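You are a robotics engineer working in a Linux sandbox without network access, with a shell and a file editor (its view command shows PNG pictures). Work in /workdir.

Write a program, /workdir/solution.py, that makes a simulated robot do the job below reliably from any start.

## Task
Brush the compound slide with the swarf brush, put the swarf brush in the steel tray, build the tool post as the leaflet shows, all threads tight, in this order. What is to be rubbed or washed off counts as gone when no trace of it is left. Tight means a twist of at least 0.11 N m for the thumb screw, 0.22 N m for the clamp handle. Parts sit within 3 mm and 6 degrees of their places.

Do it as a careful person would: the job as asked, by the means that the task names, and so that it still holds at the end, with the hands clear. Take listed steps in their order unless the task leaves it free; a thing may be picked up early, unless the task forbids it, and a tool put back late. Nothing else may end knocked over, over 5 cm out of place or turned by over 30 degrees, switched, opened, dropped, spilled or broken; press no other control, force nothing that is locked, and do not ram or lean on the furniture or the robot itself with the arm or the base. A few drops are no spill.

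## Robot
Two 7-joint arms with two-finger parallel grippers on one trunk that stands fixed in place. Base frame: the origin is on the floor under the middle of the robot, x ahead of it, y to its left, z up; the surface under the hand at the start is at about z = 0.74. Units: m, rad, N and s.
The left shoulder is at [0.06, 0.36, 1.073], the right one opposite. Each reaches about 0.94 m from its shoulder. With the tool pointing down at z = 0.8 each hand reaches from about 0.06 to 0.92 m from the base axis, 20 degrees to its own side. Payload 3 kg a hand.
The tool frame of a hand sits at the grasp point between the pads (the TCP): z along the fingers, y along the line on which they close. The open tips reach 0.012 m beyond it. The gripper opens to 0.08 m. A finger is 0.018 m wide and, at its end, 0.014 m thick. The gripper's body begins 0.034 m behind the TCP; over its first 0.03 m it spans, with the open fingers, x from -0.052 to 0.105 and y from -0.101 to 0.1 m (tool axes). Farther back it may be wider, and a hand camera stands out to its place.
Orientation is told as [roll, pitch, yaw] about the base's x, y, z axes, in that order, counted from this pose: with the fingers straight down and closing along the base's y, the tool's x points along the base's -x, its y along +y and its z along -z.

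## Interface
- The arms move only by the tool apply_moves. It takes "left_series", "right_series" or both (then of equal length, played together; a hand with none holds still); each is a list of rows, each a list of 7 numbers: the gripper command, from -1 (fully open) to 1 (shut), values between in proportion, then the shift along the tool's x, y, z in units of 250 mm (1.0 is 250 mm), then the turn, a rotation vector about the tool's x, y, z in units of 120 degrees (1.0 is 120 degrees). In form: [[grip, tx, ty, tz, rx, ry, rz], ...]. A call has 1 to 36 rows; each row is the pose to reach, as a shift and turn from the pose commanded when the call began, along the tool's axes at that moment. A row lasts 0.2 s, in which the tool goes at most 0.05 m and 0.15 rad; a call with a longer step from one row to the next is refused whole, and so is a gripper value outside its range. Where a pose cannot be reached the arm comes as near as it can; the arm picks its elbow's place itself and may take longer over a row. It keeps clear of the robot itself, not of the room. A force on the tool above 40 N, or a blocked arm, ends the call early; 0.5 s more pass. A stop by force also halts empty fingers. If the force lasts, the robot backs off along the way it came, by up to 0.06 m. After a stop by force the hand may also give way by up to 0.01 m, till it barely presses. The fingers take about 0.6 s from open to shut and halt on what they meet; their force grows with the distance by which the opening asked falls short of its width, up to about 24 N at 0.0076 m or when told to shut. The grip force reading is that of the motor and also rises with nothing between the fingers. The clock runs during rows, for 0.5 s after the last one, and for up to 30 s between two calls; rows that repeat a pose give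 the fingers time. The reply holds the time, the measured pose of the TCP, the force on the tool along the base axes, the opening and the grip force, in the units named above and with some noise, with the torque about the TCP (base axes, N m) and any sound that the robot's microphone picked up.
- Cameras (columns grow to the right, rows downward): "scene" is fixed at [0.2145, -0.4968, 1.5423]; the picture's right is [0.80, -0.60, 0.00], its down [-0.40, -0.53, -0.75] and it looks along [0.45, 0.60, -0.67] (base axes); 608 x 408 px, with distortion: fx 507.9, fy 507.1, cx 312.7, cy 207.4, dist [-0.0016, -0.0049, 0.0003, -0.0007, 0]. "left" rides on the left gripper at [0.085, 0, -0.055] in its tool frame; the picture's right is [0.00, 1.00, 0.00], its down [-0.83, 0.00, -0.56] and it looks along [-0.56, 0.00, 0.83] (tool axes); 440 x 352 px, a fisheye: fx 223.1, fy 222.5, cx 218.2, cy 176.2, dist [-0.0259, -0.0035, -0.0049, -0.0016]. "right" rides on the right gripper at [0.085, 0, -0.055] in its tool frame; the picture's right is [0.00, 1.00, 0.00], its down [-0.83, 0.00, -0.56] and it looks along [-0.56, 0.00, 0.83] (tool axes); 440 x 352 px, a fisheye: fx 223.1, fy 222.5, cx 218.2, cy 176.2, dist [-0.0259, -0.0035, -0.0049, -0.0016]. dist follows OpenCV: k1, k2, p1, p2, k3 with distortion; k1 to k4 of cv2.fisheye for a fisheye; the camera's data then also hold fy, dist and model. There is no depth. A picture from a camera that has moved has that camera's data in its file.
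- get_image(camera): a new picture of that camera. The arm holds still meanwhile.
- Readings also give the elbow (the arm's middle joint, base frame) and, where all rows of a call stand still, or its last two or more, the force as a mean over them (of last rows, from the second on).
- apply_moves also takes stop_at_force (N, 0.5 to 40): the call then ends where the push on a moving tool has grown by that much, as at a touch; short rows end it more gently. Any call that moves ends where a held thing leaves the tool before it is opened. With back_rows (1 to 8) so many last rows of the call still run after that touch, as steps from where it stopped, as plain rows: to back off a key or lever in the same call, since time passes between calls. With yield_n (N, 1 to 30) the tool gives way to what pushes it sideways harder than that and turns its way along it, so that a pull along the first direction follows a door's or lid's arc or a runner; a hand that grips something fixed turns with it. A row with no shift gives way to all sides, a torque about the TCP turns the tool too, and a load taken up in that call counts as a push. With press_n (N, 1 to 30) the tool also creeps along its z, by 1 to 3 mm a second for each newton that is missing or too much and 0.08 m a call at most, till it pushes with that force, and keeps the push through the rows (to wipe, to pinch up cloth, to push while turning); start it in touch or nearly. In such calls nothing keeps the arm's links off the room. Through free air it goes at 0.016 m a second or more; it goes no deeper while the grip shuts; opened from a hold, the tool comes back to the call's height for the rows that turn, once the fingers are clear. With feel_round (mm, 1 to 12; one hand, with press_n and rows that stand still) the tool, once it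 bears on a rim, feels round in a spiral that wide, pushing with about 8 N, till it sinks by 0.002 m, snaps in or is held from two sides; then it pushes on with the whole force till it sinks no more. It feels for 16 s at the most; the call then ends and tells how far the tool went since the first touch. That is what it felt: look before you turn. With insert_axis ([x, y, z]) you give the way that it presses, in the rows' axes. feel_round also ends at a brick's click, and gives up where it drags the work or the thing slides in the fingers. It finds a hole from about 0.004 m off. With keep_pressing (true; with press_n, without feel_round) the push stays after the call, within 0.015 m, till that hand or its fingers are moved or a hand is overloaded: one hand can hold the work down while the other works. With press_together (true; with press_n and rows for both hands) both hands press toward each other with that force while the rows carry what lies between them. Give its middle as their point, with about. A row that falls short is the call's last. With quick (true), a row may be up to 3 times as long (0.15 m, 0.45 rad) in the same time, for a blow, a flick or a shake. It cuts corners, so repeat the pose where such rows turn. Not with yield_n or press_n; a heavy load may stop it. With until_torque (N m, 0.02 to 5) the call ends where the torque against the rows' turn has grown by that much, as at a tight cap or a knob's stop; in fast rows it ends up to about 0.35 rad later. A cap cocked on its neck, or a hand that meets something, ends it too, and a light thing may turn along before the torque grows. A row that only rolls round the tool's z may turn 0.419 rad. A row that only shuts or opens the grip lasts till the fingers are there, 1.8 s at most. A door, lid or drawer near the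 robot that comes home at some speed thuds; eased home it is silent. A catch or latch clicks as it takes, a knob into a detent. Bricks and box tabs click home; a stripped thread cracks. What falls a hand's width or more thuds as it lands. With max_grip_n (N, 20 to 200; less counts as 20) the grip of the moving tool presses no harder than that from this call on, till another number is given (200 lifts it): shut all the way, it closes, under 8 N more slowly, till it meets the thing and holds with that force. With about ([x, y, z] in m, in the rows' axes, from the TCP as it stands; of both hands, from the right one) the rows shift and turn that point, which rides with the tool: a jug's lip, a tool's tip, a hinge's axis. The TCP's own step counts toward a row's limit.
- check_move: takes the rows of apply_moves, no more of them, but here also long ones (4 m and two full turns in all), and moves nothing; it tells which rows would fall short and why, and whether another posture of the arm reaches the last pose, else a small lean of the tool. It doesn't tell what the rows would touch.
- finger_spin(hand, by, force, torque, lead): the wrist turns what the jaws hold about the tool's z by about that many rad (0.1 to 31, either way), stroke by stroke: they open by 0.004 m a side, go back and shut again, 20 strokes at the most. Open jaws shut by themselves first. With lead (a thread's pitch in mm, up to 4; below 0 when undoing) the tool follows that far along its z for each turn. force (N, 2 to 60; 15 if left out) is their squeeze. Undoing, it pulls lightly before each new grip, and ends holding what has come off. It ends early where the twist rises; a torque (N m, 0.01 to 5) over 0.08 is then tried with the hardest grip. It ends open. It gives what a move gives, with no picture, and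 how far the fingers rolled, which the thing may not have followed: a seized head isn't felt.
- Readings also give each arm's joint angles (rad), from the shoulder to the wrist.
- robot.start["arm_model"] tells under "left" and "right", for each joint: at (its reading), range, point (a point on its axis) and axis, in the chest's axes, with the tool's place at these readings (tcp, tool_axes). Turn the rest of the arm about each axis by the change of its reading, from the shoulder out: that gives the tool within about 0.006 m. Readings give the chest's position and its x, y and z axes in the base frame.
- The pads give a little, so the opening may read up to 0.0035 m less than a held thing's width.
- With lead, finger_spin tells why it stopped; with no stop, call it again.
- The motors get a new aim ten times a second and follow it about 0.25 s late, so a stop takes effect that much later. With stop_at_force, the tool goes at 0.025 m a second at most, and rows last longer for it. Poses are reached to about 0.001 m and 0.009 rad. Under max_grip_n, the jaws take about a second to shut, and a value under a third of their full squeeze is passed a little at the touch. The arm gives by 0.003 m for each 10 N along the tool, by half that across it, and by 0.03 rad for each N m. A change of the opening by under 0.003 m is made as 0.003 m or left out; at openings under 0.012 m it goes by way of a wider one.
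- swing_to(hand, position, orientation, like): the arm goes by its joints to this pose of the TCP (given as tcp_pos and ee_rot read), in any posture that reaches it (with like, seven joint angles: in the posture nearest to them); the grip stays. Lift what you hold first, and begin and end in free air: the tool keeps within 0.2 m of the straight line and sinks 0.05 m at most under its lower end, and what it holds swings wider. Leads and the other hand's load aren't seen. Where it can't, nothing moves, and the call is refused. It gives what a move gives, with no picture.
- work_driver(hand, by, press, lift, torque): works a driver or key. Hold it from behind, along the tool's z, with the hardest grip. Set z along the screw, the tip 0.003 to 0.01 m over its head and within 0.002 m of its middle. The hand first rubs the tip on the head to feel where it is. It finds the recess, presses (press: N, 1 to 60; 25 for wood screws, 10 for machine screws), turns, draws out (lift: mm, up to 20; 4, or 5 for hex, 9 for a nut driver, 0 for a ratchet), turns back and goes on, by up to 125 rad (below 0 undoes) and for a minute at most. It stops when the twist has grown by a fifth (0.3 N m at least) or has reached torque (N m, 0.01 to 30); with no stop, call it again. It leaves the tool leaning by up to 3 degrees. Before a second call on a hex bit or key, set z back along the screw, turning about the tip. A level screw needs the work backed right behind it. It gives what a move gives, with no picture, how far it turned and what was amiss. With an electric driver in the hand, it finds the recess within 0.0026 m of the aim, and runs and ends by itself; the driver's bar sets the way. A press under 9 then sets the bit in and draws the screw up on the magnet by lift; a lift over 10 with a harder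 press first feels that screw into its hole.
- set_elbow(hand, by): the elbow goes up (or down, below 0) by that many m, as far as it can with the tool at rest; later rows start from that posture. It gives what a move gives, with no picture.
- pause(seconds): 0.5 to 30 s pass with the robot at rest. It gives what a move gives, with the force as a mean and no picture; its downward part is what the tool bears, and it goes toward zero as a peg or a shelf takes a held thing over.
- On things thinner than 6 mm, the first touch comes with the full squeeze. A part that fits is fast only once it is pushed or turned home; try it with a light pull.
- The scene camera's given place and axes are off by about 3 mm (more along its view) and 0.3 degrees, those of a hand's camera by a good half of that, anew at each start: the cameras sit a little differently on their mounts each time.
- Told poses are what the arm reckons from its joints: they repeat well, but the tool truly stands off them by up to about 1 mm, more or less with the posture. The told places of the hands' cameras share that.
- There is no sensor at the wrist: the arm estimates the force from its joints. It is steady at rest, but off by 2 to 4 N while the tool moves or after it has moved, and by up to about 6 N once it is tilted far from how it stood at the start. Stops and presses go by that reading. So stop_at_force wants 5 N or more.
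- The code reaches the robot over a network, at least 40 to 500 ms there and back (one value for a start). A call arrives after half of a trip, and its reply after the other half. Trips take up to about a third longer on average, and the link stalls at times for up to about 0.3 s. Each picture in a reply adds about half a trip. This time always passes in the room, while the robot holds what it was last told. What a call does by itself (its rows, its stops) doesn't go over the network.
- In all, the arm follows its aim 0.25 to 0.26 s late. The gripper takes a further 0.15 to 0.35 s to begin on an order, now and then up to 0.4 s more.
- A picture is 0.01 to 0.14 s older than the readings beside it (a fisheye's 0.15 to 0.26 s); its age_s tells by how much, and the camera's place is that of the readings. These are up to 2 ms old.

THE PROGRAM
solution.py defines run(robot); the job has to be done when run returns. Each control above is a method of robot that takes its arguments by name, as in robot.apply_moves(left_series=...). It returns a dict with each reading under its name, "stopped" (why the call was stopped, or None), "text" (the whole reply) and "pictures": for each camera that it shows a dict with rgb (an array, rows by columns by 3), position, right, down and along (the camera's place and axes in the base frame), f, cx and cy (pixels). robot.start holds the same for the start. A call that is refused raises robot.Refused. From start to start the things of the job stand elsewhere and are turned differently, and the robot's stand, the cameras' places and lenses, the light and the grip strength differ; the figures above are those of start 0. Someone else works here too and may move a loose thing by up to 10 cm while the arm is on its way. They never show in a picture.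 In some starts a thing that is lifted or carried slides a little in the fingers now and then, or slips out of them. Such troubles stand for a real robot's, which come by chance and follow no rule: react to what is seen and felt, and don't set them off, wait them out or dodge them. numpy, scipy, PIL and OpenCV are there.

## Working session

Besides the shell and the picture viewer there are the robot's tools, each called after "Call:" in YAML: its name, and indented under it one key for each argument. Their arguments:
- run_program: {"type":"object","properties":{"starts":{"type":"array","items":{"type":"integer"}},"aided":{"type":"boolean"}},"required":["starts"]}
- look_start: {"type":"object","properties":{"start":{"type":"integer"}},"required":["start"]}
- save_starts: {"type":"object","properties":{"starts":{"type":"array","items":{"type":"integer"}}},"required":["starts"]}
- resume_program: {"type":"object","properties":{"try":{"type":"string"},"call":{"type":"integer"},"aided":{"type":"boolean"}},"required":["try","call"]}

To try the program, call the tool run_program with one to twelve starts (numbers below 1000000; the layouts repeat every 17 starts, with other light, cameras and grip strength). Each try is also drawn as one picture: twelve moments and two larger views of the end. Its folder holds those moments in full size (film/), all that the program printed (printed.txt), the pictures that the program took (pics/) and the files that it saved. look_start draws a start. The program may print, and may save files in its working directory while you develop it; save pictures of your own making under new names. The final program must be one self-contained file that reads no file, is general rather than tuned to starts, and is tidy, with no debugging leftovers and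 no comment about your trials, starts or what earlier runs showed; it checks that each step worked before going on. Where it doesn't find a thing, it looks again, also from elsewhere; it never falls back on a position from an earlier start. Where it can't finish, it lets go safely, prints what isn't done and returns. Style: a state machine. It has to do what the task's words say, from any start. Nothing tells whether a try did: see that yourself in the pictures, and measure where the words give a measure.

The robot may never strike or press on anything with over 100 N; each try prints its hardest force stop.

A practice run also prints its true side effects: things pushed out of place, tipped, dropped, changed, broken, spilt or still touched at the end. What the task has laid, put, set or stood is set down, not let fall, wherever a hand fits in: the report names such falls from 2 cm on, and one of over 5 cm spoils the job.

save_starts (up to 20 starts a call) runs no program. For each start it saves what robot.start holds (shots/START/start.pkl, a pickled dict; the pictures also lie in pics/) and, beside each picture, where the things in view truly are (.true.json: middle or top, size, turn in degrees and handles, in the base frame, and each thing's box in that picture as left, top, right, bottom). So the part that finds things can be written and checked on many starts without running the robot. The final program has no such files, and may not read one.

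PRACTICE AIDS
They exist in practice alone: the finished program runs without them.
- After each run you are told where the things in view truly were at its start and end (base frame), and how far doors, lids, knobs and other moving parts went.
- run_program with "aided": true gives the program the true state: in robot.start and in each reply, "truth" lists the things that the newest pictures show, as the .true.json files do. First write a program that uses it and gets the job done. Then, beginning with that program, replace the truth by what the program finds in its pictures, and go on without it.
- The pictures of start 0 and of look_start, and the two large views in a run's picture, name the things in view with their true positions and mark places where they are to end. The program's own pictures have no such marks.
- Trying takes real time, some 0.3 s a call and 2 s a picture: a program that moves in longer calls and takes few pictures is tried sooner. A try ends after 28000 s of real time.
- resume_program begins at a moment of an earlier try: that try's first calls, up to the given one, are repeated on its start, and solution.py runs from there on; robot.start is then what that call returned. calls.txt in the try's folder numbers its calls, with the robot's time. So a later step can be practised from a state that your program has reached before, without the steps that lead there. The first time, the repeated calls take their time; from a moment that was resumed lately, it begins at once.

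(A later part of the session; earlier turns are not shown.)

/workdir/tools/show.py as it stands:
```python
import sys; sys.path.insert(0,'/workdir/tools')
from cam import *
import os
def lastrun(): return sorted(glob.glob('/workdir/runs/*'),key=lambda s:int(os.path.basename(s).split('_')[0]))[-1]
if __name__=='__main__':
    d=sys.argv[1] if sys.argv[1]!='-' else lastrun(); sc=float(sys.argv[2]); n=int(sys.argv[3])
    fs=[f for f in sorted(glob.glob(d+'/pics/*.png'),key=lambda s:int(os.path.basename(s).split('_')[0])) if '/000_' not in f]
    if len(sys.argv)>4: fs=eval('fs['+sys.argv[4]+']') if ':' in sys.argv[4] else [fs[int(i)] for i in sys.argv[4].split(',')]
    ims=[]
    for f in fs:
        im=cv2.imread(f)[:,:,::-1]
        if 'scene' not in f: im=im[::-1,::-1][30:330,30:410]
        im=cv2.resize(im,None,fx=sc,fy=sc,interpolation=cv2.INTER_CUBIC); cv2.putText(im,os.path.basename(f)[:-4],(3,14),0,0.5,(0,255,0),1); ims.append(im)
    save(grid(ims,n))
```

```bash
cd /workdir && cat tools/hooks.py tools/build.py tools/dev.py tools/lg.sh; ls runs | tail -30
```

```text
# ================= development hooks (not part of the final program)
import pickle, time, os, sys, traceback
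np.set_printoptions(precision=2, suppress=True, linewidth=200)
_log = open('log.txt', 'w'); _D = dict(n=0, t=0.0, truth=[], seen=0, t0=time.time())
def trace(*a):
    print(f"[{_D['n']} {_D['t']:.0f}s]", *[np.round(x, 2) if isinstance(x, (np.ndarray, float)) else x for x in a], file=_log, flush=True)
def offered(*a): pass
def notes(text): return ' | '.join(l for l in text.split('\n') if not l.startswith(('left_', 'right_', 'chest', 'time')) and 'joints allow' not in l)[:300]
_NAMES = {'steel tray': 'tray', 'blue turning tool': 'blue tool', 'red turning tool': 'red tool'}
_MID = {'thumb screw': (0, 0, -15), 'compound slide': (-60, 0, 22.3), 'tray': (0, 0, 9), 'swarf brush': (-30, 0, 0), 'blue tool': (3, 0, 0), 'red tool': (3, 0, 0), 'clamp handle': (33, 0, 9)}
def _true(t):
    c = point_in(t.pose, _MID.get(t.kind.name, (0, 0, 0))); best = None
    for x in _D['truth']:
        if _NAMES.get(x['name'], x['name']) == t.kind.name and 'centre' in x:
            e = c - np.array(x['centre']) * 1000
            if best is None or norm(e) < norm(best[0]): best = (e, x)
    return '' if best is None else f"err {best[0].round(1)} tilt {angle_between(t.pose[:3, 2], UP):.0f}/{best[1].get('tilt')} yaw {heading(t.pose):.0f}/{best[1].get('yaw')} z {best[1]['centre'][2]} {best[1].get('now', '')}"
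def truth_of(arm, t): return ''
def seen(tag, views, things, scene):
    ims = []
    for v in views[:4]:
        c = v.project(things[0].place); half = int(np.clip(things[0].kind.radius * 1.3 * 223 / norm(v.eye - things[0].place), 40, 130)); s = 160 / half
        M = np.array([[s, 0, -(c[0] - half) * s], [0, s, -(c[1] - half) * s]])
        im = cv2.warpAffine(v.rgb.astype(np.uint8), M, (320, 320), flags=cv2.INTER_CUBIC)
        for t in things:
            for u in v.project(find_edges(v, t, scene + things, 2).points) @ M[:, :2].T + M[:, 2]: cv2.circle(im, (int(u[0] * 8), int(u[1] * 8)), 6, (0, 255, 255), -1, cv2.LINE_AA, 3)
        ims.append(im)
    cv2.imwrite(f"v{_D['n']:04d}_{tag}_{things[0].kind.name.split()[-1]}_{_D['seen']}.png", np.hstack(ims)[:, :, ::-1]); _D['seen'] += 1
    if _D['truth']: trace('     truth', things[0].kind.name, _true(things[0]))
_view = Arm.view; _meta = open('views.pkl', 'wb')
def _logged_view(arm, picture=None):
    v = _view(arm, picture)
    pickle.dump(dict(n=_D['n'], side=arm.side, told=v.told, rgb=cv2.imencode('.png', v.rgb.round().astype(np.uint8))[1], hand=arm.pose, opening=arm.opening, hold=arm.hold, load=arm.load and arm.load.kind.name, lens=arm.lens.pose, truth=_D['truth']), _meta); _meta.flush()
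    return v
Arm.view = _logged_view
class _Spy:
    def __init__(s, robot): s.robot, s.start, s.Refused = robot, robot.start, robot.Refused
    def __getattr__(s, name):
        def call(**k):
            _D['n'] += 1
            r = getattr(s.robot, name)(**k); _D['t'] = r.get('time', _D['t']) or _D['t']
            if name == 'get_image' and r.get('truth'): _D['truth'] = r['truth']['things'] if isinstance(r['truth'], dict) else r['truth']
            if name != 'get_image' and (any(w in r['text'] for w in ('out of reach', 'other arm', 'sound', 'heard', 'microphone')) or r['stopped'] and 'stop_at_force' not in k and 'feel_round' not in k): trace('   !!', r['stopped'], notes(r['text']))
            return r
        return call
_SHARED = {f'k{k.name}': k for k in globals().copy().values() if isinstance(k, Kind)} | {f's{i}': s for i, s in enumerate(SEATS)}
class _P(pickle.Pickler):
    def persistent_id(s, o):
        if isinstance(o, _Spy): return 'robot'
        return next((n for n, x in _SHARED.items() if x is o), None) if isinstance(o, (Kind, Seat)) else None
    def reducer_override(s, o):
        if isinstance(o, type) and o.__name__ in globals() and globals()[o.__name__] is o and o.__module__ == __name__: return eval, (f'__import__("builtins")._G["{o.__name__}"]',)
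        return NotImplemented
import builtins; builtins._G = globals()
def enter(job, state):
    trace('====', state.name, (job.open_seat().kind.name if job.bench and job.open_seat() else ''), f"real {time.time() - _D['t0']:.0f}s")
    with open(f"state{_D['n']:04d}.pkl", 'wb') as f: _P(f).dump((job.__dict__, state.name))
def run(robot):
    spy = _Spy(robot)
    try:
        if RESUME:
            u = pickle.Unpickler(open(RESUME, 'rb')); u.persistent_load = lambda n: spy if n == 'robot' else _SHARED[n]
            job = Job.__new__(Job); d, name = u.load(); job.__dict__.update(d); _D['n'] = int(RESUME[-8:-4])
            job.orient = lambda: State[name]; globals().get('experiment', Job.run)(job)
        else: Job(spy).run()
    except Exception:
        trace(traceback.format_exc()); raise
    trace('END', f"real {time.time() - _D['t0']:.0f}s")
"""build.py [final | <run folder> <call>]"""
import sys,glob,re
src=''.join(open(f).read() for f in sorted(glob.glob('/workdir/src/[a-y]_*.py')))
if sys.argv[1:2]==['final']:
    src=re.sub(r'(?m)^ *(trace|seen|offered|enter)\(.*\n','',src)
else:
    res=f"'/workdir/runs/{sys.argv[1]}/state{int(sys.argv[2]):04d}.pkl'" if len(sys.argv)>2 else 'None'
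    src+=open('/workdir/tools/hooks.py').read()+f'RESUME={res}\n'+(open(sys.argv[3]).read() if len(sys.argv)>3 else '')
compile(src,'solution.py','exec'); open('/workdir/solution.py','w').write(src); print(len(src.split('\n')),'lines')
import sys,glob,pickle,json,time,os
exec(''.join(open(f).read() for f in sorted(glob.glob('/workdir/src/[a-y]_*.py'))))
np.set_printoptions(precision=2,suppress=True,linewidth=170)
def grid(ims,n):
    ims=list(ims); h=max(i.shape[0] for i in ims); w=max(i.shape[1] for i in ims)
    ims=[np.pad(i,((0,h-i.shape[0]),(0,w-i.shape[1]),(0,0))) for i in ims]
    while len(ims)%n: ims.append(ims[0]*0)
    return np.vstack([np.hstack(ims[i:i+n]) for i in range(0,len(ims),n)])
def save(im,name='a'): cv2.imwrite(f'/workdir/view/{name}.png',np.ascontiguousarray(np.clip(im,0,255).astype(np.uint8)[:,:,::-1]))
CAM=np.eye(4); CAM[:3,3]=85,0,-55; _a=np.radians(34.2); CAM[:3,:3]=np.array([[0,1,0],[-np.cos(_a),0,-np.sin(_a)],[-np.sin(_a),0,np.cos(_a)]]).T
def mkview(p,lens,opening=80):
    v=View(p,lens,None); v.hand=Thing(hand_kind(opening),v.told@inv(CAM)); v.raw=p['rgb']; return v
def loadpic(f):
    p=json.load(open(f.replace('.png','.json'))); p['rgb']=cv2.imread(f)[:,:,::-1].copy(); return p
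def survey(L):
    yc,d=pickle.load(open(f'/workdir/data/L{L}.pkl','rb'))
    lenses={s:Lens(p) for s,p,t in d[:2]}
    truth={}
    for s,p,t in d:
        for x in (t['things'] if isinstance(t,dict) else t):
            if 'centre' in x: truth[(x['name'],tuple(np.round(x['centre'],2)))]=x
    return yc*1000,lenses,[mkview(p,lenses[s]) for s,p,t in d],list(truth.values())
def overlay(v,things,scene=None,centre=None,half=40,scale=4,edges=False):
    scene=things if scene is None else scene
    if centre is None: x0,y0,w,h=0,0,440,352
    else:
        c=v.project(np.array(centre,float)); x0,y0=int(c[0])-half,int(c[1])-half; w=h=2*half
    M=np.array([[scale,0,-x0*scale+scale/2-.5],[0,scale,-y0*scale+scale/2-.5]],float)
    im=cv2.warpAffine(getattr(v,'raw',v.rgb).astype(np.uint8),M,(int(w*scale),int(h*scale)),flags=cv2.INTER_CUBIC)
    for t in things:
        if t is v.hand:
            P=np.concatenate([s.creases(2)[:,0] for s in t.shapes()])
        else: P=find_edges(v,t,scene,2).points
        for u in v.project(P)@M[:,:2].T+M[:,2]: cv2.circle(im,(int(u[0]*8),int(u[1]*8)),8 if scale>2 else 4,(0,255,255),-1,cv2.LINE_AA,3)
    return im
from scipy.spatial import cKDTree
def shapefit(build,p,cases,reach=3,sigma=1.5,pose_slack=None):
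    """one GN step on the dict of params p; cases = [(thing, views, scene)]; poses are marginalised"""
    names=list(p); K=build(p); Ks=[build({**p,n:p[n]+1e-3}) for n in names]
    H=np.eye(len(names))/sigma**2; b=np.zeros(len(names))
    for thing,views,scene in cases:
        thing.kind=K; A=[];E=[]
        for v in views:
            e=find_edges(v,thing,scene,reach)
            if not len(e.points): continue
            o=thing.outline(v.eye)[:,0]; idx=cKDTree(o).query(e.points)[1]; J=[]
            for k in Ks:
                o2=Thing(k,thing.pose).outline(v.eye)[:,0]
                J.append(np.sum((o2-o)[idx]*e.slopes,1)/1e-3 if len(o2)==len(o) else np.zeros(len(idx)))
            J=np.array(J).T; J[np.abs(J)>20]=0
            A.append(np.c_[J,e.slopes,np.cross(e.points-thing.place,e.slopes)]); E.append(e)
        if not A: continue
        A=np.concatenate(A); e=Edges(*(np.concatenate([getattr(x,n) for x in E]) for n in Edges.__annotations__))
        t,s=e.match(np.zeros(len(A)),reach*0.45); W=A.T*s/4; h=W@A; g=W@t; n=len(names)
        h[n:,n:]+=np.diag(1/(LEVEL if pose_slack is None else pose_slack)**2); S=h[:n,n:]@inv(h[n:,n:]); H+=h[:n,:n]-S@h[n:,:n]; b+=g[:n]-S@g[n:]
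    d=np.linalg.solve(H,b); return {n:p[n]+x for n,x in zip(names,d)},np.sqrt(np.diag(inv(H)))
def show(p): print({k:round(float(v),1) for k,v in p.items()})
def staged(L):
    yc,lenses,views,truth=survey(L)
    slide=Thing(SLIDE,shift(770,yc+20,781)@turn('z',90) if L!=6 else shift(834,yc+17,781)@turn('z',35))
    oth=[Thing(TRAY,shift(745,yc+322,755)),Thing(BRUSH,shift(660,yc+155,768)@turn('z',-90)),Thing(BLUE_TOOL,shift(780,yc+232,768)),Thing(RED_TOOL,shift(785,yc-200,768)@turn('z',180)),Thing(WASHER,shift(660,yc-258,764))]
    if L not in(7,11,13,15): oth.append(Thing(HANDLE,shift(767,yc-275,773)))
    board=Thing(BOARD,shift(745,yc,755))
    fit({board:LEVEL,slide:LEVEL,**{l:MOUNT*1.5 for l in lenses.values()}},views,oth,(8,5,3,2))
    return yc,lenses,views,truth,board,slide,oth
NAMES={'steel tray':'tray','blue turning tool':'blue tool','red turning tool':'red tool'}
MID={'thumb screw':(0,0,-15),'compound slide':(-60,0,22.3),'tray':(0,0,9),'swarf brush':(-30,0,0),'blue tool':(3,0,0),'red tool':(3,0,0),'clamp handle':(33,0,9)}
def compare(t,truth):
    c=point_in(t.pose,MID.get(t.kind.name,(0,0,0))); best=None
    for x in truth:
        if NAMES.get(x['name'],x['name'])==t.kind.name and 'centre' in x:
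            e=c-np.array(x['centre'])*1000
            if best is None or norm(e)<norm(best[0]): best=(e,angle_between(t.pose[:3,2],UP)-x['tilt'],x)
    return best

def overview(L):
    s=pickle.load(open(f'/workdir/shots/{L}/start.pkl','rb'))
    vs=[mkview(s['pictures'][k],Lens(s['pictures'][k])) for k in('left','right')]
    pose,c=best_rectangle(vs,(1,1,-2),block((-140,140),(-360,285),(-15,0),'board'),spread_over(range(600,900,14),range(-350,350,14),755,range(-16,17,4)))
    board=Thing(BOARD,pose); o=fit({board:LEVEL,**{v.lens:MOUNT for v in vs}},vs,[],(10,6,3))
    pose,c2=best_rectangle(vs,(0,0,1),LEAFLET.shapes[0],board.pose@spread_over(range(150,300,12),range(-300,300,12),-15,range(-20,21,4)))
    lf=Thing(LEAFLET,pose); o2=fit({lf:LEVEL*2},vs,[board],(10,6,3))
    return board,lf
KINDS={k.name:k for k in (TABLE,LEAFLET,BOARD,TRAY,SLIDE,BRUSH,PIN,SLEEVE,TURRET,RED_TOOL,BLUE_TOOL,SCREW,WASHER,COLLAR,HANDLE)}
def loaded(L):
    yc,lenses,views,truth=survey(L); ths,lp=pickle.load(open('/workdir/data/found.pkl','rb'))[L]
    for k in lp: lenses[k].pose=lp[k]
    return views,truth,[Thing(KINDS[n],p) for n,p in ths]
def near(views,c,n): 
    vs=[v for v in views if v.shows(np.array([c]),[])[0]]
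    return sorted(vs,key=lambda v:norm(v.eye-c))[:n]
def label(im,t):
    im=np.ascontiguousarray(im); cv2.putText(im,str(t),(2,14),0,0.45,(255,255,255),1); return im
def trace(*a): 
    if TRACE: print(*[np.round(x,2) if isinstance(x,(np.ndarray,float)) else x for x in a])
TRACE=True
class FakeRobot:
    def __init__(s,L): s.start=pickle.load(open(f'/workdir/shots/{L}/start.pkl','rb'))
def bench_of(L):
    views,truth,sc=loaded(L); b=Bench(sc[0],sc[2]); b.things=sc[3:]; r=FakeRobot(L)
    return b,[Arm(r,'left'),Arm(r,'right')]
def offered(*a): pass
def seen(*a): pass
def notes(t): return t
import builtins; builtins._G=globals()
_SHARED = {f'k{k.name}': k for k in globals().copy().values() if isinstance(k, Kind)} | {f's{i}': s for i, s in enumerate(SEATS)}
def state(run,n):
    u=pickle.Unpickler(open(f'/workdir/runs/{run}/state{n:04d}.pkl','rb')); u.persistent_load=lambda n: None if n=='robot' else _SHARED[n]
    job=Job.__new__(Job); d,name=u.load(); job.__dict__.update(d); return job
def pics(run,job,a,b):
    out=[]; f=open(f'/workdir/runs/{run}/views.pkl','rb')
    while f.peek(1):
        m=pickle.load(f)
        if a<=m['n']<=b:
            v=View.__new__(View); v.lens=job.arms[m['side']=='right'].lens; v.hand=Thing(hand_kind(m['opening']),m['hand']); v.told=m['told']; v.rgb=cv2.imdecode(m['rgb'],1).astype(np.float32); v.n=m['n']; v.m=m; out.append(v)
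    return out
d=$(ls -d /workdir/runs/* | sort -V | tail -1); grep -v STOP $d/log.txt | sed "s/; the commanded pose [a-z ,']*//; s/T=\[[^]]*\]//; s/the force on the tool changed by as much as was asked/touch/"; echo $d; tail -1 $d/calls.txt
007_start0
008_start0
009_start0
010_start0
011_start0
012_start0
013_start0
014_start0
015_start0
016_start0
017_start17
017_start18
018_start19
018_start20
018_start21
018_start22
018_start23
018_start24
018_start25
018_start26
019_start27
019_start28
019_start29
019_start30
019_start31
019_start32
019_start33
020_start0
021_start0
022_start0
```

```bash
cd /workdir && cat /tmp/x1.py; cat runs/022_start0/log.txt | tail -40; ls runs/022_start0 runs/022_start0/pics | head -60; cat tools/sw.py; ls /tmp/*.py
```

```text
def experiment(job):
    b=job.bench; L,R=job.arms; brush=b.the(BRUSH); slide=b.the(SLIDE); T=b.terrain(brush)
    job.use(L); G=shift(GX,0,6)@turn('y',180-20)@turn('z',0)
    G=G if (brush.pose@G)[1,0]<0 else G@turn('z',180)
    job.reach(L,brush.pose@G,55,b.terrain()); L.set_opening(0); trace('open',L.opening)
    L.load,L.hold,L.width=brush,inv(G),L.opening
    L.move(shift(z=60)@L.pose)
    R.set_opening(80); R.travel(slide.pose@shift(-215,20,150)@turn('z',0)@turn('y',-25)@DOWN,T)
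    def look(tag):
        v=R.view(); xs,ys=np.meshgrid(np.arange(-105,0,.5),np.arange(-35,35,.5)); P=apply(slide.pose,np.dstack([xs,ys,0*xs]))
        ims.append(cv2.putText(np.ascontiguousarray(sample(v.rgb,v.project(P))),tag,(2,12),0,0.45,(255,0,0),1))
        cv2.imwrite('sw.png',np.vstack([np.hstack((ims+[ims[0]*0]*5)[i:i+6]) for i in range(0,len(ims),6)])[:,:,::-1])
    ims=[]
    def tip(y,z,slope): return slide.pose@shift(-64,y,z)@turn('z',-90)@turn('y',slope)@shift(-98,0,6)@G
    for slope,dip in TESTS:
        L.travel(tip(0,40,slope),T)
        if not ims: look('start')
        L.move(tip(0,-dip,slope),stride=10); L.move(*[tip(y,-dip,slope) for y in (25,-25,25,-25,0)],stride=16)
        L.view(); trace(slope,dip,L.force,[(x.get('tilt'),x.get('now')) for x in _D['truth'] if 'brush' in x['name']])
        L.move(tip(20,40,slope)); look(f'{slope} {dip}')
GX=-15; TESTS=[(25,10),(32,14),(40,8),(48,8),(56,8),(64,8),(72,8)]
[75 184s] open 23.2
[84 212s] 25 10 [0.4 0.3 0.7] [(24, None), (None, -11.1)]
[90 224s] 32 14 [ 0.2 -0.3  0.2] [(29, None), (None, -10.5)]
[96 236s] 40 8 [-0.1 -0.3 -0.3] [(37, None), (None, -4.8)]
[101 245s]    !! None left hand out of reach, approached as far as the arm can: row 6 (row 6: the arm is stretched; short by 0.011 m and 0.0 rad)
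[101 245s] Traceback (most recent call last):
  File "solution.py", line 1982, in run
    job.orient = lambda: State[name]; globals().get('experiment', Job.run)(job)
                                      ~~~~~~~~~~~~~~~~~~~~~~~~~~~~~~~~~~~~^^^^^
  File "solution.py", line 2005, in experiment
    L.move(tip(0,-dip,slope),stride=10); L.move(*[tip(y,-dip,slope) for y in (25,-25,25,-25,0)],stride=16)
                                         ~~~~~~^^^^^^^^^^^^^^^^^^^^^^^^^^^^^^^^^^^^^^^^^^^^^^^^^^^^^^^^^^^
  File "solution.py", line 1026, in move
    raise Setback(f'the {self.side} arm was held up: {self.stopped or "out of reach"}')
<run_path>.Setback: the left arm was held up: out of reach

runs/022_start0:
calls.txt
film
film.png
log.txt
pics
printed.txt
solution.py
sw.png
views.pkl

runs/022_start0/pics:
105_right.json
105_right.png
108_left.json
108_left.png
110_right.json
110_right.png
115_left.json
115_left.png
117_right.json
117_right.png
122_left.json
122_left.png
124_right.json
124_right.png
import sys; sys.path.insert(0,'/workdir/tools')
from show import *
d=lastrun(); fs=[f for f in sorted(glob.glob(d+'/pics/*.png')) if '/000_' not in f]
save(grid([ortho(load(f),[0.77,0.09,0.779],[0,-1,0],[-1,0,0],380,220,0.0004) for f in fs],4))
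/tmp/t1.py
/tmp/t10.py
/tmp/t11.py
/tmp/t12.py
/tmp/t13.py
/tmp/t14.py
/tmp/t15.py
/tmp/t16.py
/tmp/t2.py
/tmp/t3.py
/tmp/t4.py
/tmp/t5.py
/tmp/t6.py
/tmp/t6p.py
/tmp/t7.py
/tmp/t8.py
/tmp/t9.py
/tmp/v1.py
/tmp/v2.py
/tmp/v3.py
/tmp/v4.py
/tmp/v5.py
/tmp/v6.py
/tmp/x1.py
```

View /workdir/start0/pics/000_scene.png

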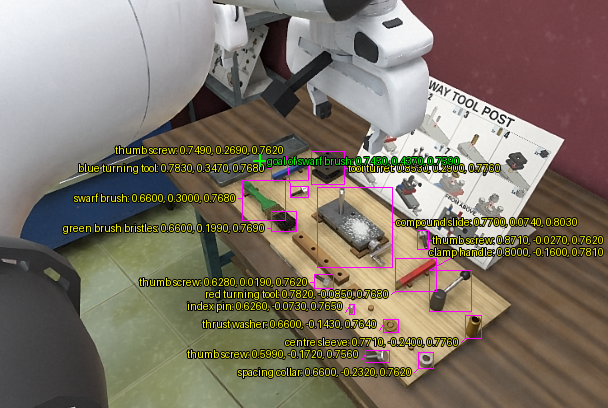

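View /workdir/runs/022_start0/sw.png

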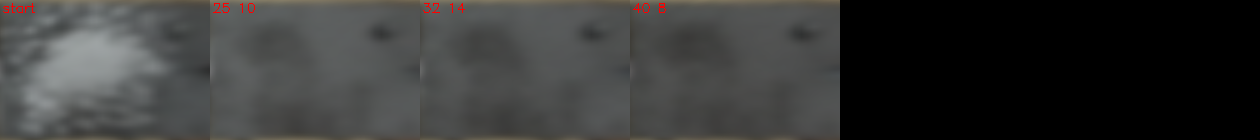

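```bash
cd /workdir && cat runs/021_start0/log.txt | head -70; cat /tmp/t11.py; cat /tmp/t16.py
```

```text
[0 0s] ==== ORIENT  real 0s
[0 0s] board [744.79 112.21 755.  ] -0.12 48.780804 0.58
[0 0s] ==== SURVEY index pin real 0s
[31 64s] calibration left [ 0.59  0.44  2.3  -0.3  -0.04 -0.1 ] pads [0.54 0.43 1.21] [0.14 0.16 0.1 ]
[31 64s] calibration right [ 1.77  0.91 -0.29 -0.14  0.08  0.09] pads [0.16 0.28 1.02] [0.18 0.08 0.11]
[31 64s] calibration left [ 0.6   1.13  2.12 -0.16 -0.01 -0.09] pads [0.2  0.47 0.94] [0.14 0.16 0.11]
[31 64s] calibration right [ 1.8   1.28 -0.42 -0.06  0.06  0.1 ] pads [0.01 0.28 0.88] [0.18 0.08 0.11]
[31 64s] found 15 missing []
[31 64s] ==== SECURE index pin real 83s
[31 64s] pick thumb screw right cost 0.89 at pick 0.37 flaw 0.05 arrival 0.44 tilt 17.95 grasp [2.75 0.   4.76] [-0.5   0.   -0.87] 18.0 31.1
[36 102s] confirm thumb screw 0.64 0.36 [ 1.38 -0.33 -0.58 -1.51  0.21  2.66]
[36 102s]      truth thumb screw err [ 0.6 -0.9 -1.6] tilt 46/51 yaw -48/123.0 z 0.756 
[36 102s] pick thumb screw right cost 0.93 at pick 0.17 flaw 0.05 arrival 0.68 tilt 10.4 grasp [3.31 0.   4.39] [-0.6  0.  -0.8] 18.0 31.1
[41 112s] grip thumb screw 16.8 for 18.0 [ 0.6  1.1 -0.2]
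[43 114s] hold thumb screw 0.57 [-0.12 -0.03 -0.82 -0.01 -0.09 -0.01] opening 16.8
[43 114s]      truth thumb screw err [ 0.7 -1.7 -0.8] tilt 46/51 yaw 133/121.0 z 0.786 
[43 114s] drop goal 0.69 [660.02 135.82 791.04] tilt 37.06 run 0
[45 120s] hold thumb screw 0.77 [-0.2  -0.01  0.76  0.   -0.86  0.  ] opening 16.8
[45 120s]      truth thumb screw err [0.7 0.2 0.1] tilt 1/5 yaw -150/-159.0 z 0.805 
[48 125s] sank stopped in row 9 ( [ 0.5  -0.3  15.32] [-0.1  1.4 -0.5] 16.8
[50 129s] sank stopped in row 7 ( [ 0.2   1.41 15.62] [ 0.8  1.3 -2.3] 16.8
[52 133s] sank stopped in row 6 ( [-0.4  -1.1  15.62] [ 0.9 -0.3 -1.4] 16.8
[54 137s] sank stopped in row 6 ( [-0.4   0.2  15.52] [-0.4  1.6 -0.6] 16.8
[56 140s] sank stopped in row 6 ( [ 0.6  -0.7  15.32] [-0.3  0.7 -0.6] 16.8
[58 144s] sank stopped in row 6 ( [ 0.    1.2  15.52] [0.1 1.5 1.3] 16.8
[60 148s] sank stopped in row 6 ( [ 1.1  -0.5  15.62] [ 0.4  1.8 -1.4] 16.8
[62 151s] sank stopped in row 6 ( [-0.5   0.8  15.52] [ 0.3  0.9 -1.4] 16.8
[64 155s] sank stopped in row 5 ( [-1.2  -0.89 15.52] [-1.3  0.4 -0.8] 16.8
[66 161s] sank stopped in row 16  [ 1.7   0.9  -0.18] [-0.7  1.2  0.6] 16.8
[68 164s] ==== BRUSH index pin real 210s
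[68 164s] pick swarf brush left cost 0.46 at pick 0.2 flaw 0.04 arrival 0.07 tilt 19.7 grasp [-15.88   0.     5.17] [ 0.34  0.   -0.94] 24.0 37.1
[75 183s] confirm swarf brush 0.6 0.62 [0.1  0.93 0.75 2.83 2.48 0.73]
[75 183s]      truth swarf brush err [-0.2  2.2  2.6] tilt 3/1 yaw -89/-90.0 z 0.768 
[75 183s] pick swarf brush left cost 0.27 at pick 0.15 flaw 0.04 arrival 0.07 tilt 16.88 grasp [-15.88   0.     5.17] [ 0.34  0.   -0.94] 24.0 37.1
[80 193s] grip swarf brush 23.2 for 24.0 [-1.4  0.   0. ]
[82 195s] hold swarf brush 0.56 [ 0.37 -0.05 -0.74 -0.05  0.42  0.06] opening 23.2
[82 195s]      truth swarf brush err [-1.1  2.1  2.3] tilt 3/1 yaw -89/-90.0 z 0.789 
[82 195s] drop goal 0.44 [730.88   4.16 824.85] tilt 12.41 run 0
[85 206s] hold swarf brush 0.52 [ 1.44  0.2  -0.33 -0.06  3.    0.29] opening 23.2
[85 206s]      truth swarf brush err [ 1.1 -0.6  2.1] tilt 29/28 yaw 29/28.0 z 0.864 
[85 206s] confirm compound slide 0.77 0.95 [ 0.78  0.02 -0.    0.   -0.   -0.3 ]
[85 206s]      truth compound slide err [0.6 0.6 0.3] tilt 0/0 yaw 89/-90.0 z 0.803 
[93 252s] hold swarf brush 0.56 [ 1.4   0.09 -1.46 -0.05  6.09  0.23] opening 23.2
[93 252s]      truth swarf brush err [1.6 0.2 3.2] tilt 26/24 yaw 30/29.0 z 0.876 
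[93 252s] ==== STOW index pin real 358s
[93 252s] SETBACK no place is found to put the swarf brush
[93 252s] ==== RECOVER index pin real 358s
[94 254s] SETBACK no place is found to put the swarf brush
[94 254s] ==== RECOVER index pin real 360s
[95 256s] SETBACK no place is found to put the swarf brush
[95 256s] ==== RECOVER index pin real 362s
[96 257s] SETBACK no place is found to put the swarf brush
[96 257s] ==== RECOVER index pin real 363s
[97 259s] SETBACK no place is found to put the swarf brush
[97 259s] ==== FINISH index pin real 365s
[98 265s] END real 371s
exec(open('/workdir/tools/dev.py').read())
TRACE=False
nod=lambda *s: np.zeros(s)
def one(L):
    b,arms=bench_of(L); out=[]; t0=time.time()
    def bring(th,goal,keep=False):
        s=th.kind.name.split()[-1 if th.kind not in(RED_TOOL,BLUE_TOOL) else 0][:3]+':'; p0=point_in(inv(b.board.pose),th.place).round().astype(int).tolist()
        try:
            for hop in range(4):
                T=b.terrain(th); R=Route(th.kind,goal,b.stops(th,T),T,arms,nod)
                p=R.pick(th); arm,G,hand,w=p.arm,inv(p.hold),p.hand,p.width; arm.load=th; arm.hold=inv(G)
                c=appraise(hand[None],np.array([w]),T,[arm])[0][0,0]
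                place,pose,op2=R.drop(arm,w); th.pose=place.anchor.pose@pose; h2=th.pose@G; arm.load=None
                c2=appraise(h2[None],np.array([w]),T,[arm])[0][0,0]
                s+=f"{arm.side[0]}{angle_between(hand[:3,2],-UP):.0f}/{angle_between(h2[:3,2],-UP):.0f}"+(f"({c:.0f},{c2:.0f})" if max(c,c2)>3 else '')+('' if w==PINCHES[th.kind][0].width else f'w{w:.0f}')+('' if place is goal else '>S>' if place.catches else '>F>')
                if place is goal: break
        except Setback as e: s+='FAIL'+str(e)[:8]+str(p0); th.pose=goal.anchor.pose@goal.poses[0]
        out.append(s)
    br=b.the(BRUSH); p=br.pose; bring(br,b.sweep(b.terrain(br))); br.pose=p; bring(br,b.tray_place())
    for seat in SEATS:
        th=b.spare(seat.kind)[0]; bring(th,b.goal(seat)); b.fitted[seat]=th
        if seat.kind is TURRET: th.pose=b.seat_pose(seat)
        if seat.twist:
            T=b.terrain(th); t=Table(Place(th,SPINS,threaded=True),grasps_of(th.kind),T,arms); c,i=cheapest((t.costs+grasps_of(th.kind).costs[:,None])[:,:,:(1 if seat.kind is HANDLE else 24)])
            out[-1]+=f'[{t.runs[i]*15}@{angle_between(t.hands[i[1:]][:3,2],-UP):.0f},{c:.0f}]'; th.pose=b.seat_pose(seat)
    print(f'L{L} {time.time()-t0:.0f}s',' '.join(out),flush=True)
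from multiprocessing import Pool
cv2.setNumThreads(1)
t=time.time(); print({k.name:len(grasps_of(k).poses) for k in PINCHES},time.time()-t)
Pool(2).map(one,list(map(int,sys.argv[1].split(','))) if len(sys.argv)>1 else range(17),1)
exec(open('/workdir/tools/dev.py').read())
ims=[]
for L in range(0,17,2):
    views,truth,sc=loaded(L); sl=[t for t in sc if t.kind is SLIDE][0]
    for v in near(views,point_in(sl.pose,(-60,0,1)),2):
        ys,xs=np.mgrid[-35:35:0.7,-105:45:0.7]; P=apply(sl.pose,np.dstack([xs,ys,0*xs]))
        im=sample(v.rgb,v.project(P)); g=np.log(im.mean(2)+10); G=ndimage.gaussian_filter
        band=G(g,1.5)-G(g,4); s=np.sqrt(G(band**2,5))
        ims.append(np.vstack([label(im.astype(np.uint8),f'{L} {norm(v.eye-P[50,60]):.0f}'),np.dstack([s*5000]*3).clip(0,255)]))
        print(L,np.percentile(s[15:-15,15:110],[10,50,90]).round(3),np.percentile(s[15:-15,175:200],[50,90]).round(3),end=' | ')
save(grid(ims,6))
```

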